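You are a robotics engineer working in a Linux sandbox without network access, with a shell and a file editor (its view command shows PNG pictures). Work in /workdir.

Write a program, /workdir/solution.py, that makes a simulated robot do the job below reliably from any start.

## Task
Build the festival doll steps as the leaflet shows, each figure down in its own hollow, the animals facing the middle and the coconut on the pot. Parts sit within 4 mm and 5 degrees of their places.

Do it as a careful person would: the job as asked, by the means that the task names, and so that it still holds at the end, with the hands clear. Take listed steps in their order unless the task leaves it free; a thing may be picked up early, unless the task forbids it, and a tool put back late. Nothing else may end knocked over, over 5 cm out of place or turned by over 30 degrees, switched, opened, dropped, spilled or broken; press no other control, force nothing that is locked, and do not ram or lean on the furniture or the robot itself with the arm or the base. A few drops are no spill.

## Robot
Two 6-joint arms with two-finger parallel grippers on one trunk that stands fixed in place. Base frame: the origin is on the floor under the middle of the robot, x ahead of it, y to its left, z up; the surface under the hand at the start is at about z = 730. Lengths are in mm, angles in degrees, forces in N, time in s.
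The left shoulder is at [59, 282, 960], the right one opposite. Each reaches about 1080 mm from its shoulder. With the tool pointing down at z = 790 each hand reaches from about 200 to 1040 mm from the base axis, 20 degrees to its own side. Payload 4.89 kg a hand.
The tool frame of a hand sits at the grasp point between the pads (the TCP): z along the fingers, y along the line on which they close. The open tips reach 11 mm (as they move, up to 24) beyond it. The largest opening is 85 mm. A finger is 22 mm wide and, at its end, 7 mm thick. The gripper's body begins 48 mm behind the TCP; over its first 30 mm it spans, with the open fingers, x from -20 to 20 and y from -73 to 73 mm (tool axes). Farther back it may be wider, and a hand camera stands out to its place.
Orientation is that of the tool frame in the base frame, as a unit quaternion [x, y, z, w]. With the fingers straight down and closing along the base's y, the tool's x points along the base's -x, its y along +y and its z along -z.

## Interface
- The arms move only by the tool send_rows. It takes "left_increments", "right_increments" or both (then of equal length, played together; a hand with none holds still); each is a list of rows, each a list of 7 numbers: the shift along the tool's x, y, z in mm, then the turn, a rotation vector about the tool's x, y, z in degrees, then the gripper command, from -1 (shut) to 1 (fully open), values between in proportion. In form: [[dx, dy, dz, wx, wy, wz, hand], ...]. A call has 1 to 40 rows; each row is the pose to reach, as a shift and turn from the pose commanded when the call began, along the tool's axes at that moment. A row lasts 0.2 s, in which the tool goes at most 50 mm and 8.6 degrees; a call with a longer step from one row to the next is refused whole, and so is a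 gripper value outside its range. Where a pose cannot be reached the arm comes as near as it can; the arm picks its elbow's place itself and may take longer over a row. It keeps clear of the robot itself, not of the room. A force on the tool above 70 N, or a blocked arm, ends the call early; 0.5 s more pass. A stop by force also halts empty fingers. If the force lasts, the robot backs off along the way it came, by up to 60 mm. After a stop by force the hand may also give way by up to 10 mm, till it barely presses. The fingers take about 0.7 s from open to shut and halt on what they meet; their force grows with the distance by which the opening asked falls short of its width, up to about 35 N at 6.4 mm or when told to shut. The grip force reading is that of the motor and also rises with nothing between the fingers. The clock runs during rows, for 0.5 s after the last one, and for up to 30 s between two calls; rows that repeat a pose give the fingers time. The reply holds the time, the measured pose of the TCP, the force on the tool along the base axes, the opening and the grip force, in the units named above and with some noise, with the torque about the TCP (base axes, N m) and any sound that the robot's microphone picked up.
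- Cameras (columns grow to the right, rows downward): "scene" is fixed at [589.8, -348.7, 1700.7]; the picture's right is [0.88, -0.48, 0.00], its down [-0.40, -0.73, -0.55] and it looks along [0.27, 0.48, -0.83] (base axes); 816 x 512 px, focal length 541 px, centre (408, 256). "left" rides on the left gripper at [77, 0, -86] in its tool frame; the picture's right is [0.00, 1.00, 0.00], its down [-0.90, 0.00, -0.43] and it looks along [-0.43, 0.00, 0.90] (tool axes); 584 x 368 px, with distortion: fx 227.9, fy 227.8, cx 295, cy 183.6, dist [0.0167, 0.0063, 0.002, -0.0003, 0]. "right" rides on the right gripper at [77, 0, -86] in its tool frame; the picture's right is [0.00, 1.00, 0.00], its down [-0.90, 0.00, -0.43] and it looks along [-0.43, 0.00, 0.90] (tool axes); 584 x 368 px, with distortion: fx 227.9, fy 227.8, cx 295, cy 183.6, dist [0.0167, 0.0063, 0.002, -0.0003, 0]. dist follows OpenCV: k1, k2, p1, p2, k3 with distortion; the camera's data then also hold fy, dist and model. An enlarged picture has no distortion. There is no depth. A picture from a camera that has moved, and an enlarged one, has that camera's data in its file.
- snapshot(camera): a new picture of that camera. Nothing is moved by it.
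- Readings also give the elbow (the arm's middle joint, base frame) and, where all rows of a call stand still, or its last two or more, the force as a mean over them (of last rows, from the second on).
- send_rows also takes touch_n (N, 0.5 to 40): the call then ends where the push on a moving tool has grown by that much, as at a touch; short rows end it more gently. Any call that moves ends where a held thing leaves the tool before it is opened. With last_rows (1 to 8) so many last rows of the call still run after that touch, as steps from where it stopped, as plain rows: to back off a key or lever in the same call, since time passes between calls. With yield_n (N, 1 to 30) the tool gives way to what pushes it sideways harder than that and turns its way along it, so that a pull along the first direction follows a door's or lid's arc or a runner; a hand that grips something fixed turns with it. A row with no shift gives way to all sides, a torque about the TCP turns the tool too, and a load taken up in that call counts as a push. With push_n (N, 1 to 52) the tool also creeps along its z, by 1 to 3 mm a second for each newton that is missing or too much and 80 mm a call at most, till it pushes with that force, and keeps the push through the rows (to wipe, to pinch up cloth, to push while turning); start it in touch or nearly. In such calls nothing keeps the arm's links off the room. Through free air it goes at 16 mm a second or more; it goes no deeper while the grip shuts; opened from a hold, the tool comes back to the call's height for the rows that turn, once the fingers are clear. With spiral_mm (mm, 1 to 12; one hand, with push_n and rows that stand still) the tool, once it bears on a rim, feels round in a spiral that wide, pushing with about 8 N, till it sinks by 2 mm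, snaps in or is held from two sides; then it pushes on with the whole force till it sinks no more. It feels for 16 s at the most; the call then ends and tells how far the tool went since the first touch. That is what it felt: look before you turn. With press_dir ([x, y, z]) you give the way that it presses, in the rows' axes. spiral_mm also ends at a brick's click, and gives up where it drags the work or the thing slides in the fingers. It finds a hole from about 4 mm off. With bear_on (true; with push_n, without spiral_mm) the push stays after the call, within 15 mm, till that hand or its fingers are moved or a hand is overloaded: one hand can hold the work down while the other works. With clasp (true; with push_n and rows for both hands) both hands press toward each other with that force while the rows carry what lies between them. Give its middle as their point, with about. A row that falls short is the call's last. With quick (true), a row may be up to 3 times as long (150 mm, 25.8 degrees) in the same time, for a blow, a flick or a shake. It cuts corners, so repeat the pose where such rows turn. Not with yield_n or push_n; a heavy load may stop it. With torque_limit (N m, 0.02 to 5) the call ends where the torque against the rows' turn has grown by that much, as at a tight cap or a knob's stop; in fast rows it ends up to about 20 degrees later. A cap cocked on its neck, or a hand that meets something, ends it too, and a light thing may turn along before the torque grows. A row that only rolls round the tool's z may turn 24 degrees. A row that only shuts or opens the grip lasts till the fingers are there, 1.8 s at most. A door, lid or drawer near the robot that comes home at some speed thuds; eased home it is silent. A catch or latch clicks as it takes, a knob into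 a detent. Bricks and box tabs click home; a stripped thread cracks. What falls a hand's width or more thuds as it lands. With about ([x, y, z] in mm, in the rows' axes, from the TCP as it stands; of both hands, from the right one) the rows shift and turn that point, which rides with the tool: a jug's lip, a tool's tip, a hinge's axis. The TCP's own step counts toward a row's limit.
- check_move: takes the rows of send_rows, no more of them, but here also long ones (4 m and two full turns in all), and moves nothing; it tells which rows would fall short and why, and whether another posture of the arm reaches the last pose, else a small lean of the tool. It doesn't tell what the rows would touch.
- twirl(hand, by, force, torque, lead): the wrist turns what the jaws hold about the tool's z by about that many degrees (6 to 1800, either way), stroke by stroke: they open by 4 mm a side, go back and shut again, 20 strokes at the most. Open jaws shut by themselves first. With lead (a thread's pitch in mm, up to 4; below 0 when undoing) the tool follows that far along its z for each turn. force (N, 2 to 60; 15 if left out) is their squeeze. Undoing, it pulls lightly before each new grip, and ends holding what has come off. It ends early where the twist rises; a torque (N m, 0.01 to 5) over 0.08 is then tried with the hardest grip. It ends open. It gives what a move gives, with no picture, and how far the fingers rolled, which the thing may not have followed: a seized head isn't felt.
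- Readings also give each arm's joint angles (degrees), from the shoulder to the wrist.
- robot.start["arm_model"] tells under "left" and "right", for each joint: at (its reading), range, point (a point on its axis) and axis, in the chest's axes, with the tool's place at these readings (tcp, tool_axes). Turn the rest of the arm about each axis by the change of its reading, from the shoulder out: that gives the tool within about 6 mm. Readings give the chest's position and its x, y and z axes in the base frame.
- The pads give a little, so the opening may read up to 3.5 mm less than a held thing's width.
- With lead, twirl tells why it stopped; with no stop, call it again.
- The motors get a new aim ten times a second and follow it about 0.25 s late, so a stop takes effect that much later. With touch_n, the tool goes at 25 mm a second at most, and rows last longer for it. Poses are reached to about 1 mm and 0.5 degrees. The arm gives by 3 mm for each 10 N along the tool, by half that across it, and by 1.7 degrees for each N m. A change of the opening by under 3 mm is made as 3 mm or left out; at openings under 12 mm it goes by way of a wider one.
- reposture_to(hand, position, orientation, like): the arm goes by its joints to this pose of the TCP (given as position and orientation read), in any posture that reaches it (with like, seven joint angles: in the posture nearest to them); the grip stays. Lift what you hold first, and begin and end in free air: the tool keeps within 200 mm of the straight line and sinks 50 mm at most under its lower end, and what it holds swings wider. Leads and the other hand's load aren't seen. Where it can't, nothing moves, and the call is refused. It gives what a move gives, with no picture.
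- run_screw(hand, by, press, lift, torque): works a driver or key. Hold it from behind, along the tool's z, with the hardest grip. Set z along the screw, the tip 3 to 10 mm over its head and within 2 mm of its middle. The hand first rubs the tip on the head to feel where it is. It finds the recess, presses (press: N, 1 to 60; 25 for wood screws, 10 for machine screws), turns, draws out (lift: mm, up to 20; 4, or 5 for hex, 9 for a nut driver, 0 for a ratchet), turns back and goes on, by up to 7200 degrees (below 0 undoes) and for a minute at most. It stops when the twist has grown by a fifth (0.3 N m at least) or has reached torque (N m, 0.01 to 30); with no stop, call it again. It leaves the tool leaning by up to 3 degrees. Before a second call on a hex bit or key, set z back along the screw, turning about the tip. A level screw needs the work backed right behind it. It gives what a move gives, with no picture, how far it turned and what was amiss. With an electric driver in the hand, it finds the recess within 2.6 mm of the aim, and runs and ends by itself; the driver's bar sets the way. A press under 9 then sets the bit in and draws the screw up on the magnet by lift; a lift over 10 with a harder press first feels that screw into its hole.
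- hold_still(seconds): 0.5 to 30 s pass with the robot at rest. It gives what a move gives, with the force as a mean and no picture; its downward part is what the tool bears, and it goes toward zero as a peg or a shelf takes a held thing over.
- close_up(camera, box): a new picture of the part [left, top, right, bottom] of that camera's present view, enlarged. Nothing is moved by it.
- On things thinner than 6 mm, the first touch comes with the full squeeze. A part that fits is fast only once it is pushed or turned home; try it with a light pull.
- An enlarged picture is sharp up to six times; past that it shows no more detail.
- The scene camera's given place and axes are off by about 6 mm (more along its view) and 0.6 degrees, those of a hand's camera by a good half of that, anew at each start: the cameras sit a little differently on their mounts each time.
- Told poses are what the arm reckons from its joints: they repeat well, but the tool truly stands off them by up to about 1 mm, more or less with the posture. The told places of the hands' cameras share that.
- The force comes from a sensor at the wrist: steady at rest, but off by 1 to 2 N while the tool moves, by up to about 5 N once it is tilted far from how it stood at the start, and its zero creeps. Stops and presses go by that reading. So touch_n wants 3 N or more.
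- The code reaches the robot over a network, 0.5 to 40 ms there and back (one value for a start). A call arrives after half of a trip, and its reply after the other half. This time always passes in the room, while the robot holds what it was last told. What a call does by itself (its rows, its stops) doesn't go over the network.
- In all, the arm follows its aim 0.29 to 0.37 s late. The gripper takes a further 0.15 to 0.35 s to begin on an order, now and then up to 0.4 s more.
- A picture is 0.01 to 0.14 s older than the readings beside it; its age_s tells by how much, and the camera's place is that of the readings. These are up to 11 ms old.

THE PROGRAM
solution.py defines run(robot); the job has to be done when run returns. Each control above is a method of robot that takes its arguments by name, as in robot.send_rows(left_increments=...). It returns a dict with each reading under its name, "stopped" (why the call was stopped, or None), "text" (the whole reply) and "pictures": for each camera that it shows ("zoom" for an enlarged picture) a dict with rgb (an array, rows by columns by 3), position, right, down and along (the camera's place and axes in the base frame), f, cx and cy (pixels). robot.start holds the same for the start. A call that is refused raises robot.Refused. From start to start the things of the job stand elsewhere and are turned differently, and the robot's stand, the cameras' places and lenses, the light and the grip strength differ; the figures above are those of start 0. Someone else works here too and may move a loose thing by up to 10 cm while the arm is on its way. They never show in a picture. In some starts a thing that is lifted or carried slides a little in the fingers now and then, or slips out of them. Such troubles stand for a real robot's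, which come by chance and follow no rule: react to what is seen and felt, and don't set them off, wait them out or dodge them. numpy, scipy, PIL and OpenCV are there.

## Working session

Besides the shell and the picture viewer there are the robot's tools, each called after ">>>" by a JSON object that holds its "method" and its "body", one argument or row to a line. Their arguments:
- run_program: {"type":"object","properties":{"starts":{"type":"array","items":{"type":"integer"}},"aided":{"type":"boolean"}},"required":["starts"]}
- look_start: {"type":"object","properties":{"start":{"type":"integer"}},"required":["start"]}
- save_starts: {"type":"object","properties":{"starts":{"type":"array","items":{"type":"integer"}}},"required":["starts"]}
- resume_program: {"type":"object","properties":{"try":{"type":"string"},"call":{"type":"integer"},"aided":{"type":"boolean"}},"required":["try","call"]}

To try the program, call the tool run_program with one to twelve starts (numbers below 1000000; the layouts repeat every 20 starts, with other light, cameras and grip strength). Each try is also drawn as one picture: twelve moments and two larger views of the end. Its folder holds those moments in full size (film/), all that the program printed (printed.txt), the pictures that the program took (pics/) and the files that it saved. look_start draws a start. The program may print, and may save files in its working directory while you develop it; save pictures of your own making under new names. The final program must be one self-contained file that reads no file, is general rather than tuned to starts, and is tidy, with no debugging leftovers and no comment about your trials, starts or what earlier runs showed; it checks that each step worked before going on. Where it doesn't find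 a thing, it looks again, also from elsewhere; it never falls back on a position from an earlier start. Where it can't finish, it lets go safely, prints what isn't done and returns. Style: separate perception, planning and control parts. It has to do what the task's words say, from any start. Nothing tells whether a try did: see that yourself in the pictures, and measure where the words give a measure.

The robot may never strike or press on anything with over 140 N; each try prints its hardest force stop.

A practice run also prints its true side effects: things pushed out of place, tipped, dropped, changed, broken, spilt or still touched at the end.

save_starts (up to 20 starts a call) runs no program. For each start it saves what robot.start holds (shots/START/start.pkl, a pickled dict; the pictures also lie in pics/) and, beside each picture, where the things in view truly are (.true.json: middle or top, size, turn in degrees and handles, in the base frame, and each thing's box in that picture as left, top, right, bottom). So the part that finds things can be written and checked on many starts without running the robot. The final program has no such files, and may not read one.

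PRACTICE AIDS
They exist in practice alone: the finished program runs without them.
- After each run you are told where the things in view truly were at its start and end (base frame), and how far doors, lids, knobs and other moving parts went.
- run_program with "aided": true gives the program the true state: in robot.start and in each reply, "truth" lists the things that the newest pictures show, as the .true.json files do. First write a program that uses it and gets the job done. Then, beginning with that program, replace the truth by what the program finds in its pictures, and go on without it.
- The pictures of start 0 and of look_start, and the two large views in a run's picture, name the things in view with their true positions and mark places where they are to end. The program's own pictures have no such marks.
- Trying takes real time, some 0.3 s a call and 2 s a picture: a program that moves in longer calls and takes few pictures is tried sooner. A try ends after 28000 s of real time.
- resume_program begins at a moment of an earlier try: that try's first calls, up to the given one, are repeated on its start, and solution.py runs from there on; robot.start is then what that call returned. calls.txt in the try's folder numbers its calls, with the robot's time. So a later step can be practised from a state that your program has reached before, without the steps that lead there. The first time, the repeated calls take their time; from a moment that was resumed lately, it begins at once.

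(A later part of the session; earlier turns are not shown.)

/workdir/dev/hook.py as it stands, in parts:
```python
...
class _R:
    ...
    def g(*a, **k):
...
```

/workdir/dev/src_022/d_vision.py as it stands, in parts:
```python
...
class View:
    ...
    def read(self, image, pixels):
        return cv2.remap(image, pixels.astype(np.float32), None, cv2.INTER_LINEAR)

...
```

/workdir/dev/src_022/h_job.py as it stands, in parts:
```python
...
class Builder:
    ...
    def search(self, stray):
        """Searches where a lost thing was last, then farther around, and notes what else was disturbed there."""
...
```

>>> {"method": "run_program", "body": {
  "starts": [60,61,62,63,64,65,66,67,68,69],
  "aided": false
}}

```text
start 60: the program ran to its end; ended at 1006 s after 433 calls; force stops 0; side effects: none; picture: runs/023_start60/film.png
truly, at the start (base frame, mm): grooved stand base middle [839.0, 234.0, 739.0], turned -87.0 degrees; stepped side middle [911.0, 527.0, 805.0], turned -88.0 degrees; stepped side middle [950.0, 529.0, 805.0], turned -88.0 degrees; patterned apron middle [872.0, 526.0, 752.0], turned -88.0 degrees; painted arch middle [986.0, -69.0, 795.0], turned -82.0 degrees; stand tread middle [674.0, 517.0, 743.0], turned -88.0 degrees; stand tread middle [748.0, 521.0, 743.0], turned -88.0 degrees; stand tread middle [822.0, 524.0, 743.0], turned -88.0 degrees; toy parrot middle [894.0, -81.0, 764.0], turned 8.0 degrees; toy pot middle [731.0, -164.0, 756.0], turned -82.0 degrees; toy parrot middle [789.0, 26.0, 764.0], turned 8.0 degrees; toy elephant middle [822.0, -212.0, 761.0], turned -172.0 degrees; toy tower middle [888.0, -21.0, 767.0], turned -82.0 degrees; toy elephant middle [705.0, 14.0, 761.0],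 turned -172.0 degrees; toy cow middle [809.0, -93.0, 765.0], turned 8.0 degrees; toy drum middle [715.0, -45.0, 761.0], turned -82.0 degrees
truly, at the end (base frame, mm): grooved stand base middle [804.0, 232.0, 739.0], turned -87.0 degrees; stepped side middle [824.0, 331.0, 802.0], turned 3.0 degrees; stepped side middle [834.0, 135.0, 802.0], turned 3.0 degrees; patterned apron middle [752.0, 229.0, 763.0], turned -87.0 degrees; painted arch middle [903.0, 238.0, 889.0], turned -87.0 degrees; stand tread middle [766.0, 230.0, 783.0], turned -87.0 degrees; stand tread middle [818.0, 233.0, 823.0], turned -87.0 degrees; stand tread middle [869.0, 235.0, 863.0], turned -87.0 degrees; toy parrot middle [873.0, 173.0, 889.0], turned 92.0 degrees; toy pot middle [869.0, 235.0, 881.0], turned -56.0 degrees; toy parrot middle [866.0, 298.0, 889.0], turned -89.0 degrees; toy elephant middle [815.0, 290.0, 846.0], turned -87.0 degrees; toy tower middle [818.0, 233.0, 852.0], turned -88.0 degrees; toy elephant middle [821.0, 175.0, 846.0], turned 91.0 degrees; toy cow middle [763.0, 287.0, 810.0], turned -86.0 degrees; toy drum middle [767.0, 230.0, 806.0], turned -74.0 degrees
coconut: the coconut was not gripped
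coconut: the coconut was not handed over
coconut: the coconut was not handed over
coconut: the coconut was not handed over
coconut: the coconut was not handed over
coconut: the coconut was not handed over
The doll steps are built.
sim 1006 cpu 318 wall 3288 calls 433 pics 173 MB 379

start 61: the program ran to its end; ended at 1600 s after 606 calls; force stops 0; side effects: none; picture: runs/023_start61/film.png
truly, at the start (base frame, mm): grooved stand base middle [852.0, 209.0, 739.0], turned -89.0 degrees; stepped side middle [904.0, 505.0, 805.0], turned -87.0 degrees; stepped side middle [943.0, 507.0, 805.0], turned -87.0 degrees; patterned apron middle [865.0, 503.0, 752.0], turned -87.0 degrees; painted arch middle [961.0, -83.0, 795.0], turned -87.0 degrees; stand tread middle [668.0, 493.0, 743.0], turned -87.0 degrees; stand tread middle [742.0, 497.0, 743.0], turned -87.0 degrees; stand tread middle [816.0, 500.0, 743.0], turned -87.0 degrees; toy parrot middle [869.0, -87.0, 764.0], turned 3.0 degrees; toy pot middle [699.0, -155.0, 756.0], turned -87.0 degrees; toy parrot middle [774.0, 29.0, 764.0], turned 3.0 degrees; toy elephant middle [785.0, -211.0, 761.0], turned -177.0 degrees; toy tower middle [869.0, -27.0, 767.0], turned -87.0 degrees; toy elephant middle [689.0, 25.0, 761.0], turned -177.0 degrees; toy cow middle [783.0, -91.0, 765.0], turned 3.0 degrees; toy drum middle [694.0, -35.0, 761.0], turned -87.0 degrees
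truly, at the end (base frame, mm): grooved stand base middle [852.0, 209.0, 739.0], turned -89.0 degrees; stepped side middle [875.0, 308.0, 802.0], turned 1.0 degrees; stepped side middle [879.0, 112.0, 802.0], turned 1.0 degrees; patterned apron middle [800.0, 207.0, 763.0], turned -89.0 degrees; painted arch middle [951.0, 211.0, 889.0], turned -89.0 degrees; stand tread middle [814.0, 208.0, 783.0], turned -89.0 degrees; stand tread middle [866.0, 209.0, 823.0], turned -89.0 degrees; stand tread middle [918.0, 210.0, 863.0], turned -89.0 degrees; toy parrot middle [916.0, 273.0, 889.0], turned -88.0 degrees; toy pot middle [918.0, 210.0, 881.0], turned -88.0 degrees; toy parrot middle [918.0, 148.0, 889.0], turned 93.0 degrees; toy elephant middle [864.0, 267.0, 846.0], turned -87.0 degrees; toy tower middle [865.0, 208.0, 852.0], turned -88.0 degrees; toy elephant middle [867.0, 151.0, 846.0], turned 90.0 degrees; toy cow middle [812.0, 266.0, 810.0], turned -89.0 degrees; toy drum middle [814.0, 208.0, 806.0], turned -83.0 degrees
coconut: the coconut was not gripped
coconut: the left arm was held up on its way
coconut: the coconut was not gripped
coconut: the coconut was not gripped
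coconut: the coconut was not gripped
coconut: the coconut was not gripped
coconut: the coconut could not be found again
right elephant: the elephant is not where it was
coconut: the coconut was not gripped
The doll steps are built.
sim 1600 cpu 691 wall 5859 calls 606 pics 294 MB 456

start 62: the program ran to its end; ended at 1872 s after 682 calls; force stops 0; side effects: none; picture: runs/023_start62/film.png
truly, at the start (base frame, mm): grooved stand base middle [855.0, 229.0, 739.0], turned -80.0 degrees; stepped side middle [906.0, 537.0, 805.0], turned -90.0 degrees; stepped side middle [945.0, 537.0, 805.0], turned -90.0 degrees; patterned apron middle [867.0, 537.0, 752.0], turned -90.0 degrees; painted arch middle [972.0, -101.0, 795.0], turned -91.0 degrees; stand tread middle [669.0, 536.0, 743.0], turned -90.0 degrees; stand tread middle [743.0, 536.0, 743.0], turned -90.0 degrees; stand tread middle [817.0, 536.0, 743.0], turned -90.0 degrees; toy parrot middle [880.0, -99.0, 764.0], turned -1.0 degrees; toy pot middle [706.0, -156.0, 756.0], turned -91.0 degrees; toy parrot middle [793.0, 22.0, 764.0], turned -1.0 degrees; toy elephant middle [788.0, -218.0, 761.0], turned 179.0 degrees; toy tower middle [883.0, -39.0, 767.0], turned -91.0 degrees; toy elephant middle [708.0, 24.0, 761.0], turned 179.0 degrees; toy cow middle [794.0, -98.0, 765.0], turned -1.0 degrees; toy drum middle [708.0, -36.0, 761.0], turned -91.0 degrees
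truly, at the end (base frame, mm): grooved stand base middle [855.0, 229.0, 739.0], turned -80.0 degrees; stepped side middle [862.0, 330.0, 802.0], turned 10.0 degrees; stepped side middle [897.0, 137.0, 802.0], turned 10.0 degrees; patterned apron middle [804.0, 219.0, 763.0], turned -80.0 degrees; painted arch middle [953.0, 246.0, 889.0], turned -80.0 degrees; stand tread middle [818.0, 222.0, 783.0], turned -80.0 degrees; stand tread middle [868.0, 231.0, 823.0], turned -80.0 degrees; stand tread middle [920.0, 240.0, 863.0], turned -80.0 degrees; toy parrot middle [909.0, 302.0, 889.0], turned -79.0 degrees; toy pot middle [920.0, 239.0, 881.0], turned -83.0 degrees; toy parrot middle [931.0, 178.0, 889.0], turned 102.0 degrees; toy elephant middle [858.0, 287.0, 846.0], turned -79.0 degrees; toy tower middle [868.0, 230.0, 852.0], turned -80.0 degrees; toy elephant middle [879.0, 174.0, 846.0], turned 100.0 degrees; toy cow middle [827.0, 165.0, 810.0], turned 101.0 degrees; toy drum middle [818.0, 222.0, 806.0], turned -99.0 degrees
coconut: the coconut was not gripped
coconut: the coconut was not gripped
coconut: the coconut was not gripped
coconut: the coconut was not gripped
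coconut: the coconut was not gripped
coconut: the coconut was not gripped
coconut: the coconut was not gripped
right elephant: the elephant is not where it was
The doll steps are built.
sim 1872 cpu 760 wall 6682 calls 682 pics 323 MB 497

start 63: the program ran to its end; ended at 966 s after 414 calls; force stops 0; side effects: none; picture: runs/023_start63/film.png
truly, at the start (base frame, mm): grooved stand base middle [858.0, 236.0, 739.0], turned -91.0 degrees; stepped side middle [898.0, 518.0, 805.0], turned -89.0 degrees; stepped side middle [937.0, 518.0, 805.0], turned -89.0 degrees; patterned apron middle [859.0, 517.0, 752.0], turned -89.0 degrees; painted arch middle [950.0, -93.0, 795.0], turned -93.0 degrees; stand tread middle [661.0, 514.0, 743.0], turned -89.0 degrees; stand tread middle [735.0, 515.0, 743.0], turned -89.0 degrees; stand tread middle [809.0, 516.0, 743.0], turned -89.0 degrees; toy parrot middle [858.0, -87.0, 764.0], turned -3.0 degrees; toy pot middle [682.0, -137.0, 756.0], turned -93.0 degrees; toy parrot middle [776.0, 38.0, 764.0], turned -3.0 degrees; toy elephant middle [762.0, -202.0, 761.0], turned 177.0 degrees; toy tower middle [864.0, -27.0, 767.0], turned -93.0 degrees; toy elephant middle [691.0, 43.0, 761.0], turned 177.0 degrees; toy cow middle [773.0, -82.0, 765.0], turned -3.0 degrees; toy drum middle [689.0, -17.0, 761.0], turned -93.0 degrees
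truly, at the end (base frame, mm): grooved stand base middle [832.0, 237.0, 739.0], turned -92.0 degrees; stepped side middle [860.0, 334.0, 802.0], turned -2.0 degrees; stepped side middle [854.0, 138.0, 802.0], turned -2.0 degrees; patterned apron middle [780.0, 238.0, 763.0], turned -92.0 degrees; painted arch middle [931.0, 234.0, 889.0], turned -92.0 degrees; stand tread middle [794.0, 238.0, 783.0], turned -92.0 degrees; stand tread middle [846.0, 237.0, 823.0], turned -92.0 degrees; stand tread middle [898.0, 234.0, 863.0], turned -92.0 degrees; toy parrot middle [900.0, 297.0, 889.0], turned -91.0 degrees; toy pot middle [898.0, 235.0, 881.0], turned -92.0 degrees; toy parrot middle [896.0, 172.0, 889.0], turned 90.0 degrees; toy elephant middle [848.0, 295.0, 846.0], turned -92.0 degrees; toy tower middle [846.0, 236.0, 852.0], turned -92.0 degrees; toy elephant middle [844.0, 178.0, 846.0], turned 87.0 degrees; toy cow middle [791.0, 180.0, 810.0], turned 88.0 degrees; toy drum middle [794.0, 238.0, 806.0], turned -99.0 degrees
The doll steps are built.
sim 966 cpu 334 wall 3399 calls 414 pics 191 MB 333

start 64: the program ran to its end; ended at 812 s after 349 calls; force stops 0; side effects: none; picture: runs/023_start64/film.png
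truly, at the start (base frame, mm): grooved stand base middle [837.0, 223.0, 739.0], turned -86.0 degrees; stepped side middle [917.0, 510.0, 805.0], turned -95.0 degrees; stepped side middle [956.0, 507.0, 805.0], turned -95.0 degrees; patterned apron middle [878.0, 514.0, 752.0], turned -95.0 degrees; painted arch middle [990.0, -114.0, 795.0], turned -98.0 degrees; stand tread middle [681.0, 531.0, 743.0], turned -95.0 degrees; stand tread middle [754.0, 525.0, 743.0], turned -95.0 degrees; stand tread middle [828.0, 518.0, 743.0], turned -95.0 degrees; toy parrot middle [899.0, -102.0, 764.0], turned -8.0 degrees; toy pot middle [719.0, -139.0, 756.0], turned -98.0 degrees; toy parrot middle [825.0, 29.0, 764.0], turned -8.0 degrees; toy elephant middle [794.0, -209.0, 761.0], turned 172.0 degrees; toy tower middle [908.0, -43.0, 767.0], turned -98.0 degrees; toy elephant middle [741.0, 40.0, 761.0], turned 172.0 degrees; toy cow middle [813.0, -91.0, 765.0], turned -8.0 degrees; toy drum middle [735.0, -20.0, 761.0], turned -98.0 degrees
truly, at the end (base frame, mm): grooved stand base middle [838.0, 223.0, 739.0], turned -86.0 degrees; stepped side middle [855.0, 322.0, 802.0], turned 4.0 degrees; stepped side middle [869.0, 126.0, 802.0], turned 4.0 degrees; patterned apron middle [785.0, 218.0, 763.0], turned -86.0 degrees; painted arch middle [936.0, 229.0, 889.0], turned -86.0 degrees; stand tread middle [799.0, 220.0, 783.0], turned -86.0 degrees; stand tread middle [903.0, 227.0, 863.0], turned -86.0 degrees; stand tread middle [851.0, 223.0, 823.0], turned -86.0 degrees; toy parrot middle [899.0, 289.0, 889.0], turned -86.0 degrees; toy pot middle [903.0, 227.0, 881.0], turned -118.0 degrees; toy parrot middle [907.0, 165.0, 889.0], turned 95.0 degrees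; toy elephant middle [847.0, 281.0, 846.0], turned -85.0 degrees; toy tower middle [851.0, 223.0, 852.0], turned -86.0 degrees; toy elephant middle [855.0, 165.0, 846.0], turned 93.0 degrees; toy cow middle [796.0, 278.0, 810.0], turned -86.0 degrees; toy drum middle [799.0, 220.0, 806.0], turned -88.0 degrees
The doll steps are built.
sim 812 cpu 239 wall 2869 calls 349 pics 140 MB 305

start 65: the program ran to its end; ended at 966 s after 425 calls; force stops 0; side effects: none; picture: runs/023_start65/film.png
truly, at the start (base frame, mm): grooved stand base middle [794.0, 228.0, 739.0], turned -88.0 degrees; stepped side middle [909.0, 540.0, 805.0], turned -94.0 degrees; stepped side middle [947.0, 537.0, 805.0], turned -94.0 degrees; patterned apron middle [870.0, 543.0, 752.0], turned -94.0 degrees; painted arch middle [950.0, -71.0, 795.0], turned -87.0 degrees; stand tread middle [672.0, 557.0, 743.0], turned -94.0 degrees; stand tread middle [746.0, 552.0, 743.0], turned -94.0 degrees; stand tread middle [820.0, 546.0, 743.0], turned -94.0 degrees; toy parrot middle [858.0, -76.0, 764.0], turned 3.0 degrees; toy pot middle [688.0, -144.0, 756.0], turned -87.0 degrees; toy parrot middle [762.0, 40.0, 764.0], turned 3.0 degrees; toy elephant middle [774.0, -200.0, 761.0], turned -177.0 degrees; toy tower middle [857.0, -16.0, 767.0], turned -87.0 degrees; toy elephant middle [677.0, 35.0, 761.0], turned -177.0 degrees; toy cow middle [772.0, -80.0, 765.0], turned 3.0 degrees; toy drum middle [682.0, -25.0, 761.0], turned -87.0 degrees
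truly, at the end (base frame, mm): grooved stand base middle [793.0, 228.0, 739.0], turned -89.0 degrees; stepped side middle [816.0, 327.0, 802.0], turned 1.0 degrees; stepped side middle [820.0, 131.0, 802.0], turned 1.0 degrees; patterned apron middle [741.0, 226.0, 763.0], turned -89.0 degrees; painted arch middle [892.0, 230.0, 889.0], turned -89.0 degrees; stand tread middle [755.0, 227.0, 783.0], turned -89.0 degrees; stand tread middle [859.0, 230.0, 863.0], turned -88.0 degrees; stand tread middle [806.0, 229.0, 823.0], turned -89.0 degrees; toy parrot middle [860.0, 167.0, 889.0], turned 91.0 degrees; toy pot middle [859.0, 230.0, 881.0], turned -58.0 degrees; toy parrot middle [857.0, 292.0, 889.0], turned -91.0 degrees; toy elephant middle [804.0, 287.0, 846.0], turned -87.0 degrees; toy tower middle [806.0, 229.0, 852.0], turned -89.0 degrees; toy elephant middle [807.0, 171.0, 846.0], turned 90.0 degrees; toy cow middle [753.0, 285.0, 810.0], turned -88.0 degrees; toy drum middle [755.0, 227.0, 806.0], turned -98.0 degrees
right cow: the cow did not stay in its place
Not done: drum
sim 966 cpu 358 wall 3300 calls 425 pics 203 MB 383

start 66: the program ran to its end; ended at 4128 s after 1425 calls; force stops 0; side effects: none; picture: runs/023_start66/film.png
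truly, at the start (base frame, mm): grooved stand base middle [819.0, 222.0, 739.0], turned -90.0 degrees; stepped side middle [902.0, 529.0, 805.0], turned -94.0 degrees; stepped side middle [940.0, 526.0, 805.0], turned -94.0 degrees; patterned apron middle [863.0, 532.0, 752.0], turned -94.0 degrees; painted arch middle [973.0, -72.0, 795.0], turned -79.0 degrees; stand tread middle [665.0, 546.0, 743.0], turned -94.0 degrees; stand tread middle [739.0, 541.0, 743.0], turned -94.0 degrees; stand tread middle [813.0, 536.0, 743.0], turned -94.0 degrees; toy parrot middle [882.0, -89.0, 764.0], turned 11.0 degrees; toy pot middle [724.0, -181.0, 756.0], turned -79.0 degrees; toy parrot middle [771.0, 11.0, 764.0], turned 11.0 degrees; toy elephant middle [817.0, -224.0, 761.0], turned -169.0 degrees; toy tower middle [873.0, -30.0, 767.0], turned -79.0 degrees; toy elephant middle [688.0, -5.0, 761.0], turned -169.0 degrees; toy cow middle [798.0, -106.0, 765.0], turned 11.0 degrees; toy drum middle [701.0, -63.0, 761.0], turned -79.0 degrees
truly, at the end (base frame, mm): grooved stand base middle [825.0, 224.0, 739.0], turned -91.0 degrees; stepped side middle [852.0, 321.0, 802.0], turned -1.0 degrees; stepped side middle [847.0, 125.0, 802.0], turned -1.0 degrees; patterned apron middle [773.0, 225.0, 763.0], turned -91.0 degrees; painted arch middle [924.0, 222.0, 889.0], turned -91.0 degrees; stand tread middle [787.0, 225.0, 783.0], turned -91.0 degrees; stand tread middle [838.0, 223.0, 823.0], turned -91.0 degrees; stand tread middle [890.0, 222.0, 863.0], turned -91.0 degrees; toy parrot middle [892.0, 284.0, 889.0], turned -92.0 degrees; toy pot middle [889.0, 222.0, 881.0], turned -74.0 degrees; toy parrot middle [888.0, 160.0, 889.0], turned 90.0 degrees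; toy elephant middle [840.0, 281.0, 846.0], turned -90.0 degrees; toy tower middle [839.0, 224.0, 852.0], turned -92.0 degrees; toy elephant middle [837.0, 166.0, 846.0], turned 87.0 degrees; toy cow middle [785.0, 167.0, 810.0], turned 88.0 degrees; toy drum middle [788.0, 225.0, 806.0], turned -74.0 degrees
left side: the side does not go into its place
right parrot: the parrot does not sit right
coconut: the coconut was not gripped
coconut: the coconut was not gripped
coconut: the coconut was not gripped
coconut: the coconut was not gripped
coconut: the coconut was not gripped
coconut: the coconut was not gripped
coconut: the coconut was not gripped
coconut: the coconut was not gripped
coconut: the coconut was not gripped
coconut: the coconut was not gripped
coconut: the coconut was not gripped
coconut: the coconut was not gripped
coconut: the coconut could not be found again
right elephant: the elephant is not where it was
coconut: the coconut was not gripped
right elephant: the coconut could not be found again
right elephant: the elephant is not where it was
Not done: coconut
sim 4128 cpu 2190 wall 14194 calls 1425 pics 820 MB 514

start 67: the program ran to its end; ended at 1023 s after 445 calls; force stops 0; side effects: none; picture: runs/023_start67/film.png
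truly, at the start (base frame, mm): grooved stand base middle [807.0, 231.0, 739.0], turned -92.0 degrees; stepped side middle [912.0, 549.0, 805.0], turned -94.0 degrees; stepped side middle [951.0, 546.0, 805.0], turned -94.0 degrees; patterned apron middle [873.0, 552.0, 752.0], turned -94.0 degrees; painted arch middle [953.0, -112.0, 795.0], turned -93.0 degrees; stand tread middle [675.0, 568.0, 743.0], turned -94.0 degrees; stand tread middle [749.0, 562.0, 743.0], turned -94.0 degrees; stand tread middle [823.0, 556.0, 743.0], turned -94.0 degrees; toy parrot middle [861.0, -107.0, 764.0], turned -3.0 degrees; toy pot middle [685.0, -157.0, 756.0], turned -93.0 degrees; toy parrot middle [778.0, 18.0, 764.0], turned -3.0 degrees; toy elephant middle [765.0, -222.0, 761.0], turned 177.0 degrees; toy tower middle [867.0, -47.0, 767.0], turned -93.0 degrees; toy elephant middle [693.0, 22.0, 761.0], turned 177.0 degrees; toy cow middle [775.0, -102.0, 765.0], turned -3.0 degrees; toy drum middle [692.0, -38.0, 761.0], turned -93.0 degrees
truly, at the end (base frame, mm): grooved stand base middle [807.0, 231.0, 739.0], turned -92.0 degrees; stepped side middle [835.0, 328.0, 802.0], turned -2.0 degrees; stepped side middle [828.0, 132.0, 802.0], turned -2.0 degrees; patterned apron middle [754.0, 232.0, 763.0], turned -92.0 degrees; painted arch middle [905.0, 227.0, 889.0], turned -92.0 degrees; stand tread middle [769.0, 232.0, 783.0], turned -92.0 degrees; stand tread middle [820.0, 230.0, 823.0], turned -92.0 degrees; stand tread middle [872.0, 228.0, 863.0], turned -92.0 degrees; toy parrot middle [874.0, 290.0, 889.0], turned -91.0 degrees; toy pot middle [872.0, 228.0, 881.0], turned -119.0 degrees; toy parrot middle [869.0, 166.0, 889.0], turned 90.0 degrees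; toy elephant middle [817.0, 172.0, 846.0], turned 86.0 degrees; toy tower middle [820.0, 230.0, 852.0], turned -93.0 degrees; toy elephant middle [822.0, 288.0, 846.0], turned -92.0 degrees; toy cow middle [770.0, 290.0, 810.0], turned -93.0 degrees; toy drum middle [769.0, 231.0, 806.0], turned -86.0 degrees
Not done: right parrot, coconut, left cow
sim 1022 cpu 359 wall 3557 calls 445 pics 206 MB 385

start 68: the program ran to its end; ended at 976 s after 428 calls; force stops 0; side effects: none; picture: runs/023_start68/film.png
truly, at the start (base frame, mm): grooved stand base middle [849.0, 217.0, 739.0], turned -93.0 degrees; stepped side middle [903.0, 509.0, 805.0], turned -87.0 degrees; stepped side middle [942.0, 511.0, 805.0], turned -87.0 degrees; patterned apron middle [864.0, 507.0, 752.0], turned -87.0 degrees; painted arch middle [959.0, -93.0, 795.0], turned -91.0 degrees; stand tread middle [666.0, 498.0, 743.0], turned -87.0 degrees; stand tread middle [740.0, 502.0, 743.0], turned -87.0 degrees; stand tread middle [814.0, 505.0, 743.0], turned -87.0 degrees; toy parrot middle [867.0, -91.0, 764.0], turned -1.0 degrees; toy pot middle [693.0, -149.0, 756.0], turned -91.0 degrees; toy parrot middle [778.0, 30.0, 764.0], turned -1.0 degrees; toy elephant middle [775.0, -210.0, 761.0], turned 179.0 degrees; toy tower middle [870.0, -31.0, 767.0], turned -91.0 degrees; toy elephant middle [694.0, 31.0, 761.0], turned 179.0 degrees; toy cow middle [781.0, -90.0, 765.0], turned -1.0 degrees; toy drum middle [695.0, -29.0, 761.0], turned -91.0 degrees
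truly, at the end (base frame, mm): grooved stand base middle [824.0, 219.0, 739.0], turned -93.0 degrees; stepped side middle [854.0, 315.0, 802.0], turned -3.0 degrees; stepped side middle [843.0, 119.0, 802.0], turned -3.0 degrees; patterned apron middle [772.0, 221.0, 763.0], turned -93.0 degrees; painted arch middle [923.0, 214.0, 889.0], turned -93.0 degrees; stand tread middle [786.0, 221.0, 783.0], turned -93.0 degrees; stand tread middle [837.0, 218.0, 823.0], turned -93.0 degrees; stand tread middle [889.0, 215.0, 863.0], turned -93.0 degrees; toy parrot middle [886.0, 153.0, 889.0], turned 87.0 degrees; toy pot middle [889.0, 215.0, 881.0], turned -91.0 degrees; toy parrot middle [893.0, 276.0, 889.0], turned -95.0 degrees; toy elephant middle [841.0, 276.0, 846.0], turned -92.0 degrees; toy tower middle [837.0, 218.0, 852.0], turned -93.0 degrees; toy elephant middle [834.0, 159.0, 846.0], turned 85.0 degrees; toy cow middle [783.0, 163.0, 810.0], turned 87.0 degrees; toy drum middle [786.0, 220.0, 806.0], turned -104.0 degrees
arch: the arch does not sit right
The doll steps are built.
sim 976 cpu 333 wall 3295 calls 428 pics 196 MB 336

start 69: the program ran to its end; ended at 958 s after 400 calls; force stops 0; side effects: none; picture: runs/023_start69/film.png
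truly, at the start (base frame, mm): grooved stand base middle [863.0, 226.0, 739.0], turned -93.0 degrees; stepped side middle [917.0, 530.0, 805.0], turned -98.0 degrees; stepped side middle [955.0, 525.0, 805.0], turned -98.0 degrees; patterned apron middle [878.0, 536.0, 752.0], turned -98.0 degrees; painted arch middle [956.0, -70.0, 795.0], turned -85.0 degrees; stand tread middle [682.0, 562.0, 743.0], turned -98.0 degrees; stand tread middle [755.0, 552.0, 743.0], turned -98.0 degrees; stand tread middle [828.0, 542.0, 743.0], turned -98.0 degrees; toy parrot middle [865.0, -78.0, 764.0], turned 5.0 degrees; toy pot middle [697.0, -153.0, 756.0], turned -85.0 degrees; toy parrot middle [765.0, 34.0, 764.0], turned 5.0 degrees; toy elephant middle [785.0, -205.0, 761.0], turned -175.0 degrees; toy tower middle [862.0, -18.0, 767.0], turned -85.0 degrees; toy elephant middle [680.0, 27.0, 761.0], turned -175.0 degrees; toy cow middle [779.0, -85.0, 765.0], turned 5.0 degrees; toy drum middle [687.0, -33.0, 761.0], turned -85.0 degrees
truly, at the end (base frame, mm): grooved stand base middle [829.0, 228.0, 739.0], turned -94.0 degrees; stepped side middle [860.0, 324.0, 802.0], turned -3.0 degrees; stepped side middle [848.0, 128.0, 802.0], turned -3.0 degrees; patterned apron middle [777.0, 230.0, 763.0], turned -93.0 degrees; painted arch middle [928.0, 222.0, 889.0], turned -94.0 degrees; stand tread middle [791.0, 230.0, 783.0], turned -94.0 degrees; stand tread middle [843.0, 227.0, 823.0], turned -94.0 degrees; stand tread middle [894.0, 223.0, 863.0], turned -93.0 degrees; toy parrot middle [890.0, 162.0, 889.0], turned 88.0 degrees; toy pot middle [894.0, 223.0, 881.0], turned -72.0 degrees; toy parrot middle [898.0, 285.0, 889.0], turned -95.0 degrees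; toy elephant middle [839.0, 169.0, 846.0], turned 85.0 degrees; toy tower middle [842.0, 227.0, 852.0], turned -94.0 degrees; toy elephant middle [846.0, 285.0, 846.0], turned -92.0 degrees; toy cow middle [787.0, 172.0, 810.0], turned 86.0 degrees; toy drum middle [792.0, 229.0, 806.0], turned -93.0 degrees
right side: the left arm was held up on its way
top tread: the tread slipped out of the fingers
The doll steps are built.
sim 958 cpu 333 wall 3219 calls 400 pics 173 MB 354
```

```bash
cd /workdir; python3 dev/st.py 023 | cut -c1-600; for s in 60 61 62 66; do echo == $s; grep -A28 "FILL coconut" runs/023_start$s/log.txt | grep -v " look \|travel" | head -16 | cut -c1-170; done
```

```text
023_start60 @Rlamp coconut:c194:!coconut_was_not_gripped coconut:HO coconut:c239:!coconut_was_not_handed_over coconut:HO coconut:c249:!coconut_was_not_handed_over coconut:HO coconut:c259:!coconut_was_not_handed_over coconut:HO coconut:c268:!coconut_was_not_handed_over coconut:HO coconut:c276:!coconut_was_not_handed_over coconut:HO coconut:SD
023_start61 @Rlamp arch:HO coconut:c199:!coconut_was_not_gripped coconut:c200:!left_arm_was_held_up_on_its_way coconut:c226:!coconut_was_not_gripped coconut:c253:!coconut_was_not_gripped c264:[base] coconut:c280:!coconut_was_not_gripped c291:[base] coconut:c307:!coconut_was_not_gripped c318:[base] c318:[coconut] c323:[coconut] c328:[coconut] c339:[base] c339:[coconut] c344:[base] c344:[coconut] c349:[coconut] c360:[base] c360:[coconut] c365:[coconut] c371:[base] c371:[coconut] c383:[coconut] c388:[coconut] c393:[coconut] coconut:c393:!coconut_could_not_be_found_again Relephant:c420:!elephant_i
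023_start62 @pot arch:HO arch:m1(6mm 4d) apron:m1(3mm 1d) Lparrot:m1(5mm 5d) Lparrot:m2(1mm 0d) coconut:c203:!coconut_was_not_gripped coconut:c230:!coconut_was_not_gripped coconut:c257:!coconut_was_not_gripped coconut:c284:!coconut_was_not_gripped coconut:c311:!coconut_was_not_gripped c322:[base] coconut:c346:!coconut_was_not_gripped c358:[base] coconut:c374:!coconut_was_not_gripped coconut:SD coconut:m1(3mm 3d) tower:m2(1mm 1d) Relephant:c453:!elephant_is_not_where_it_was c464:[base] drum:m2(1mm 1d) Rcow:m1(3mm 4d) Rcow:m2(2mm 1d) c596:[coconut] c605:[pot] c616:[coconut] c625:[pot] c631:[coco
023_start63 @Rparrot arch:HO arch:m1(4mm 2d) Lparrot:m2(1mm 1d) c352:[base]
023_start64 @Rlamp Lside:m2(1mm 1d) arch:HO Rparrot:SD
023_start65 @Rparrot Rparrot:m2(3mm 1d) Rcow:m1(3mm 4d) Rcow:m2(1mm 1d) Rcow:c278:!cow_did_not_stay_in_its_place c360:[base]
023_start66 @Rlamp Lside:m2(3mm 3d) Lside:m3(3mm 3d) Lside:m4(1mm 1d) Lside:c65:!side_does_not_go_into_its_place Lside:m5(2mm 0d) Lside:m6(4mm 3d) Lparrot:m2(1mm 1d) Rparrot:c208:!parrot_does_not_sit_right Rparrot:m2(1mm 1d) coconut:c227:!coconut_was_not_gripped coconut:c255:!coconut_was_not_gripped coconut:c282:!coconut_was_not_gripped coconut:c310:!coconut_was_not_gripped coconut:c338:!coconut_was_not_gripped coconut:c375:!coconut_was_not_gripped coconut:c402:!coconut_was_not_gripped coconut:c436:!coconut_was_not_gripped coconut:c465:!coconut_was_not_gripped coconut:c492:!coconut_was_not_gri
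023_start67 @pot Lside:m2(2mm 1d) Lside:m3(1mm 1d) Rside:m2(2mm 1d) apron:m1(3mm 1d) Lparrot:m1(4mm 2d) Lparrot:m2(1mm 2d)
023_start68 @Rparrot Lside:m2(1mm 0d) arch:c96:!arch_does_not_sit_right arch:m2(2mm 2d) Rparrot:m1(4mm 2d) Rparrot:m2(4mm 1d)
023_start69 @pot Rside:c68:!left_arm_was_held_up_on_its_way Rside:m1(15mm 0d) top_tread:c145:!tread_slipped_out_of_fingers Rparrot:m1(3mm 4d) Rparrot:m2(1mm 1d) Rlamp:m1(4mm 1d) Rlamp:m2(1mm 1d)
== 60
 428.2 c187 ==== FILL coconut cpu137
 428.2 c187  reach left coconut (726 -226 778 t40 a6) w 26.6 g2.3
 435.8 c189   locate coconut True 0.81 [-1.6 0.8 -0.3 -0.0 0.1 -0.9] (738.0 -223.6 740.1 y-35.3 l0.1) 
 435.8 c190   gone [] 
 439.4 c191   slide left True {'touch_n': 6} err [0.2 -0.0 0.3 0.0 -0.2 0.0] F [1.6, 1.5, -0.2] w42.8
 440.8 c192   close False w0.0/26.6 [1.0, 1.3, -0.6]
 443.6 c194   slide left True  err [0.8 0.0 -0.4 0.0 -0.1 0.0] F [1.8, 0.9, -1.0] w42.8
 443.6 c194   TROUBLE reach_for the coconut was not gripped
 443.6 c194  search
 455.7 c205   gone ['lamp'] lam0.0
 455.7 c205   discover lamp (750.6 -194.7 738.9 y-170.4 l0.5) 0.64 
 455.7 c205   discover coconut (805.1 -235.1 749.2 y-100.9 l72.4) 0.49 
 455.7 c205   examine
== 61
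 439.0 c192 ==== FILL coconut cpu138
 439.0 c192  reach left coconut (689 -220 777 t40 a24) w 26.6 g2.3
 446.4 c194   locate coconut True 0.82 [1.4 -0.4 0.6 -0.1 0.0 -0.5] (702.5 -214.9 739.5 y-16.2 l0.1) 
 446.4 c195   gone [] cow0.49
 450.2 c196   slide left True {'touch_n': 6} err [0.1 0.4 0.2 0.1 -0.2 0.4] F [1.5, 0.4, -1.9] w42.8
 451.5 c197   STOPPED stopped in row 1 (left hand): the held thing left the tool; the commanded pose is now the measured one
 451.5 c197   close False w0.0/26.6 [1.1, 0.6, -1.8]
 454.4 c199   slide left True  err [0.1 -0.3 -0.2 0.1 -0.2 0.4] F [1.6, 0.6, -2.0] w42.4
 454.4 c199   TROUBLE reach_for the coconut was not gripped
 454.4 c199  search
 460.1 c200   TROUBLE search the left arm was held up on its way
 460.1 c200  search
 466.6 c210   gone [] 
 466.6 c210   discover coconut (721.2 -201.5 738.8 y98.8 l1.2) 0.56 
 466.6 c210   examine
--
== 62
 464.9 c196 ==== FILL coconut cpu145
 464.9 c196  reach left coconut (691 -215 778 t40 a-0) w 26.6 g2.3
 475.5 c198   locate coconut True 0.79 [1.2 -1.1 0.1 0.1 0.1 0.9] (705.9 -216.2 739.9 y-19.2 l0.1) 
 475.5 c199   gone [] cow0.46
 479.5 c200   slide left True {'touch_n': 6} err [0.1 -0.1 0.1 -0.0 0.2 -0.1] F [-1.0, 0.3, -1.3] w42.5
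 481.2 c201   close False w0.0/26.6 [-0.6, 0.1, -1.5]
 484.2 c203   slide left True  err [0.3 0.1 -0.0 -0.2 -0.0 0.0] F [-0.4, 0.4, -2.3] w42.5
 484.2 c203   TROUBLE reach_for the coconut was not gripped
 484.2 c203  search
 496.2 c214   gone [] 
 496.2 c214   discover coconut (717.2 -216.5 739.9 y176.9 l0.8) 0.62 
 496.2 c214   examine
== 66
 497.8 c220 ==== FILL coconut cpu160
 497.8 c220  reach left coconut (723 -240 778 t40 a-0) w 26.6 g2.3
 507.1 c222   locate coconut True 0.79 [-1.9 -0.8 1.0 0.0 0.1 -0.6] (734.5 -240.4 740.7 y39.2 l0.1) 
 507.1 c223   gone [] cow0.49
 510.7 c224   slide left True {'touch_n': 6} err [-0.7 0.5 0.1 0.2 0.1 0.1] F [-2.3, 0.1, 0.0] w43.2
 512.3 c225   close False w0.0/26.6 [-2.1, -0.2, -0.1]
 515.2 c227   slide left True  err [-1.1 0.6 0.2 0.1 0.1 0.0] F [-2.2, 0.4, -1.0] w42.2
 515.2 c227   TROUBLE reach_for the coconut was not gripped
 515.2 c227  search
 527.3 c238   gone [] 
 527.3 c238   discover coconut (751.2 -238.5 740.1 y157.7 l0.8) 0.51 
 527.3 c238   examine
--
1915.2 c693 ==== FILL coconut cpu890
1915.2 c693  reach right coconut (890 -223 778 t40 a49) w 26.6 g2.3
1932.4 c696   locate coconut True 0.75 [-0.8 -0.8 0.8 0.0 -0.0 -4.3] (897.7 -213.5 740.5 y-115.0 l0.2) 
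```

```bash
cd /workdir; grep -n -A2 "^COCONUT = " dev/src_018/b_models.py; python3 - <<'E'
import glob,re
for r in sorted(glob.glob('runs/01[5-8]_*')+glob.glob('runs/023_*')):
    try: L=open(r+'/log.txt').read().split('\n')
    except: continue
    out=[]
    for i,l in enumerate(L):
        m=re.search(r'reach (\w)\w+ coconut \((\S+) (\S+) (\S+) t(\d+) a\S+\) w (\S+) g(\S+)',l)
        if m:
            loc=next((x for x in L[i:i+12] if 'locate coconut' in x),''); c=next((x for x in L[i:i+14] if ' close ' in x or 'TROUBLE' in x),'')
            ln=re.search(r' l([\d.]+)\)',loc)
            out.append(f"{m[1]}t{m[5]}g{m[7]}l{ln and round(float(ln[1]))}:"+(re.search(r'close (\w)\w+ w(\S+)/',c).expand(r'\1\2') if ' close ' in c else 'X'))
    fin=[re.search(r'seated coconut (\w)\w+ (\S+) .*off (\[.*?\])',l).expand(r'\1 \2 \3') for l in L if 'seated coconut' in l][:1]
    print(r[5:],' '.join(out[:7]),fin)
E
```

```text
286:COCONUT = Kind("coconut", coconut_shape(), 0, 1, 8, [Pinch((0, 0, 15), 26.6, (5, 3), ALL_ROUND), *toppled(35)[1:]])
287-BOARD_TRAY = Kind("tray of boards", tray_shape(270), 2)
288-FIGURE_TRAY = Kind("tray of figures", tray_shape(300), 2)
015_start13  []
016_start20 lt10g1.1l0:T26.4 ['T 0.5 [-0.9 -0.0 1.1 -0.0 0.3 -0.3]']
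016_start21  []
016_start23  []
016_start24 lt0g1.0l0:T26.0 ['T 0.71 [-0.4 -0.2 0.2 0.0 0.2 -1.4]']
016_start26 lt10g1.1l0:T26.7 ['T 0.5 [1.3 -0.6 -0.6 0.2 -0.3 0.7]']
016_start27  []
016_start28  []
016_start29 lt0g1.0l0:T26.1 ['T 0.65 [-0.3 -0.6 0.5 0.2 0.3 0.8]']
016_start31  []
016_start36  []
017_start40  []
017_start41 lt10g1.1l0:T26.0 ['T 0.54 [-0.6 -0.4 0.7 -0.2 0.1 -1.4]']
017_start42 lt0g1.0l0:T26.6 ['T 0.55 [-0.8 -0.9 2.0 -0.4 -0.3 1.2]']
017_start43  []
017_start44 lt0g1.0l0:T26.0 ['T 0.56 [-0.4 0.1 0.7 0.3 0.5 -0.1]']
017_start45 lt0g1.0l0:T26.6 ['T 0.54 [-0.5 0.0 0.5 0.0 0.5 -2.2]']
017_start46 lt10g1.1l0:T25.9 ['T 0.51 [-1.4 -0.1 0.4 0.1 0.8 -0.2]']
017_start47 lt0g1.0l0:T26.7 ['T 0.51 [-0.0 -0.4 1.3 -0.2 0.2 -1.0]']
017_start48  []
017_start49 lt0g1.0l0:T26.5 ['T 0.63 [-0.7 -0.1 -0.5 -0.2 0.5 0.7]']
018_start50 lt0g1.0l0:T25.9 rt20g10.9l124:X rt7g12.8l124:T26.4 lt11g6.6l88:T26.9 lt21g5.2l86:T25.9 lt30g4.0l86:T26.4 lt9g5.2l87:T26.9 []
018_start51  []
018_start52 lt0g1.0l0:T26.8 ['T 0.66 [0.2 -0.7 1.3 -0.1 0.2 0.0]']
018_start53 lt0g1.0l0:T26.8 ['T 0.66 [0.3 -0.3 0.5 -0.1 -0.0 0.2]']
018_start54 lt0g1.0l0:T26.9 ['T 0.63 [-0.1 -0.6 1.0 -0.2 0.3 0.0]']
018_start55  []
018_start56 lt10g1.1l0:T26.7 ['T 0.75 [-0.8 0.2 1.1 -0.2 0.2 0.7]']
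018_start57 lt0g1.0l0:T26.9 ['T 0.63 [-0.5 -0.3 0.6 0.1 0.3 -0.0]']
018_start58 lt0g1.0l0:T26.9 ['T 0.68 [-0.2 -0.3 1.6 0.1 0.7 -0.1]']
018_start59 lt0g1.0l0:T26.8 ['T 0.69 [0.4 -0.6 1.1 -0.2 0.5 0.4]']
023_start60 lt40g2.3l0:F0.0 rt7g41.1l126:T28.4 lt46g2.3l42:F0.0 lt46g2.8l39:F0.0 lt51g3.0l34:F0.0 lt46g1.3l27:F0.0 lt20g3.5l34:X ['T 0.77 [0.2 -0.2 1.2 0.3 0.7 -0.4]']
023_start61 lt40g2.3l0:F0.0 lt39g2.3l1:F0.0 lt40g2.3l0:F0.0 lt40g2.3l0:F0.0 lt40g2.3l0:F0.0 lt33g2.3l0:F0.0 lt40g2.3l0:T26.0 ['T 0.7 [0.3 0.3 0.7 0.4 -0.3 1.0]']
023_start62 lt40g2.3l0:F0.0 lt39g2.3l0:F0.0 lt40g2.3l0:F0.0 lt39g2.3l1:F0.0 lt40g2.3l0:F0.0 lt39g2.3l0:F0.0 rt57g3.0l37:F0.0 ['T 0.62 [-0.2 -0.1 0.3 0.5 -0.3 1.0]']
023_start63 lt0g1.0l0:T26.5 ['T 0.66 [0.1 -0.0 1.3 -0.0 0.4 -0.5]']
023_start64 lt0g1.0l0:T26.8 ['T 0.7 [-0.0 -0.5 0.9 -0.2 0.5 -0.4]']
023_start65 lt0g1.0l0:T26.9 ['T 0.68 [-0.1 0.1 1.5 0.1 0.6 0.8]']
023_start66 lt40g2.3l0:F0.0 lt39g2.3l1:F0.0 lt39g2.3l1:F0.0 lt40g2.3l0:F0.0 lt40g2.3l0:F0.0 lt40g2.3l0:F0.0 rt40g2.3l0:F0.0 []
023_start67 lt0g1.0l0:T26.3 ['T 0.62 [0.5 0.6 0.7 -0.1 0.0 -0.2]']
023_start68 lt0g1.0l0:T26.7 ['T 0.72 [-0.9 -0.6 0.9 -0.1 0.3 1.0]']
023_start69 lt0g1.0l0:T26.8 ['T 0.64 [0.2 -0.1 1.3 -0.1 0.6 -0.5]']
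```

```bash
cd /workdir; for s in 62 63 65 67; do echo == $s; awk '/ inspect/{f=1} f' runs/023_start$s/log.txt | grep -v " look \|travel\|slide" | awk '/seated/{ if ($0 ~ /True/) {split($0,a,"True "); if (a[2]+0>0.42) next} } {print}' | head -24 | cut -c1-150; done
```

```text
== 62
1518.2 c569 inspect
1521.3 c571  seated pot False 0.35 seat [0.4 0.4 -2.2 0.4 0.7 0.6] off [-1.8 -0.4 2.3 -0.8 -1.0 -2.1] 
1534.9 c585  seated pot True 0.37 seat [1.0 -0.2 -1.2 -0.1 0.3 -0.2] off [-2.3 -1.5 3.2 -0.3 -1.1 -2.0] 
1534.9 c586 ==== FILL pot cpu568
1534.9 c586  search
1542.7 c596   gone [] 
1542.7 c596   discover pot (919.9 239.0 863.9 y-174.5 l1.7) 0.35 
1542.7 c596   MISSING ['coconut']
1542.7 c596   examine
1589.4 c605    MISSING ['pot']
1589.4 c605  search
1613.3 c616   gone [] 
1613.3 c616   discover pot (920.4 239.1 863.7 y-175.5 l1.7) 0.38 
1613.3 c616   MISSING ['coconut']
1613.3 c616   examine
1664.2 c625    MISSING ['pot']
1686.3 c631   gone [] 
1686.3 c631   discover pot (920.1 239.0 864.2 y-170.9 l1.2) 0.37 
1686.3 c631   MISSING ['coconut']
1686.3 c631   examine
1734.7 c640    MISSING ['pot']
1750.2 c645   gone [] sid0.33
1750.2 c645   discover coconut (923.9 236.0 885.4 y-54.5 l1.5) 0.50 
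1750.2 c645   discover pot (920.8 239.2 864.6 y-172.3 l1.1) 0.39 
== 63
 787.7 c326 inspect
 790.6 c328  seated pot True 0.39 seat [0.7 0.1 -2.6 0.0 0.7 -0.1] off [-2.9 0.4 2.5 -0.3 -0.8 1.8] 
 803.6 c342  seated pot True 0.35 seat [0.6 0.4 -0.7 -0.2 0.2 -0.1] off [-2.9 -0.5 3.1 -0.1 -0.9 -1.5] 
 803.6 c342 ==== FILL pot cpu243
 803.6 c342  search
 810.4 c352   MISSING ['base']
 810.4 c352   gone [] 
 810.4 c352   discover pot (897.8 234.9 863.7 y-179.5 l0.8) 0.40 
 810.4 c352   examine
 857.6 c361    discover pot (898.1 235.3 863.4 y177.3 l0.2) 0.40 
 857.6 c361 inspect
 890.8 c378 ==== FILL right parrot cpu296
 890.8 c378  search
 897.8 c388   gone [] 
 897.8 c388   discover parrot (900.9 294.8 863.4 y-91.1 l0.4) 0.62 
 897.8 c388   examine
 931.6 c397    discover parrot (899.6 294.9 864.0 y-94.7 l1.6) 0.49 
 931.6 c397 inspect
 949.8 c412 withdraw
== 65
 788.4 c334 inspect
 791.2 c336  seated pot True 0.36 seat [2.3 -0.0 -3.2 -0.0 1.0 0.0] off [-3.3 0.7 3.1 -0.3 -1.0 -2.1] 
 804.1 c350  seated pot True 0.36 seat [0.9 0.3 -1.0 -0.2 0.3 -0.2] off [-3.0 -1.0 3.9 -0.1 -1.1 -1.4] 
 804.1 c350 ==== FILL pot cpu267
 804.1 c350  search
 811.2 c360   MISSING ['base']
 811.2 c360   gone [] 
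 811.2 c360   discover pot (856.9 229.7 862.8 y6.0 l2.0) 0.37 
 811.2 c360   examine
 853.6 c369    discover pot (857.3 229.7 863.4 y-0.6 l0.4) 0.40 
 853.6 c369 inspect
 871.0 c372  seated pot True 0.4 seat [0.8 -0.5 -1.0 -0.0 0.1 -0.1] off [-2.0 0.3 1.6 0.3 0.3 -2.9] 
 885.5 c386 ==== FILL right parrot cpu315
 885.5 c386  search
 892.3 c396   gone [] sid0.47 apr0.21
 892.3 c396   discover parrot (857.9 170.2 862.6 y96.5 l2.2) 0.44 
 892.3 c396   examine
 927.2 c405    discover parrot (858.8 169.4 863.2 y91.0 l0.0) 0.48 
 927.2 c405 inspect
 945.0 c408  seated pot True 0.39 seat [1.3 -0.4 -0.7 -0.1 0.1 -0.1] off [-2.6 0.4 2.1 0.1 0.0 -6.1] 
 959.6 c423 withdraw
== 67
 774.6 c328 inspect
 777.5 c330  seated pot False 0.31 seat [1.7 -0.6 -2.2 0.0 0.7 -0.0] off [-2.7 0.6 2.8 0.0 -0.4 -2.5] 
 790.0 c344  seated pot False 0.31 seat [0.9 0.3 -1.3 0.1 0.8 -0.0] off [-2.9 -0.8 3.9 0.1 -0.8 0.7] 
 790.0 c346 ==== FILL pot cpu241
 790.0 c346  search
 798.5 c356   gone [] 
 798.5 c356   discover basket (712.9 233.2 742.1 y-8.2 l0.8) 0.50 
 798.5 c356   discover pot (870.2 226.7 862.7 y-4.5 l2.4) 0.35 
 798.5 c356   examine
 844.8 c365    discover basket (712.8 233.7 742.4 y-7.5 l0.2) 0.42 
 844.8 c365   examine
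 880.9 c375    discover pot (871.4 227.4 862.9 y-2.0 l0.7) 0.35 
 880.9 c375 ==== FILL basket cpu295
 880.9 c375  reach left basket (713 234 779 t0 a4) w 32 g0.0
 903.2 c378   locate basket True 0.51 [-0.7 0.1 0.8 -0.0 -0.0 -0.8] (712.1 233.8 743.2 y-8.3 l0.2) 
 903.2 c379   gone [] lam0.52
 909.6 c381   close True w31.6/32.0 [0.3, 0.4, -0.2]
 910.8 c382  put
 912.5 c384   inhand True 0.47 [0.9 -0.3 -0.1 1.2 -0.7 0.7]
 912.5 c384   measure [1, 1] 0.52 0.47 held [0.9 -0.3 -0.2 1.2 -0.7 0.9] seat [0.3 0.1 -0.1 -0.2 -0.3 0.0] off [-9.1 -0.2 17.4 1.3 -0.3 0.9]
 917.2 c385   insert True
 920.1 c388 inspect
 923.2 c390  seated pot False 0.33 seat [1.4 -0.1 -2.2 -0.2 0.6 -0.1] off [-1.6 0.5 1.9 0.3 0.2 4.2] 
 937.1 c404  seated pot False 0.29 seat [1.2 0.1 -1.1 0.1 0.7 -0.0] off [-2.1 -0.7 3.0 0.1 -0.4 3.2] 
```

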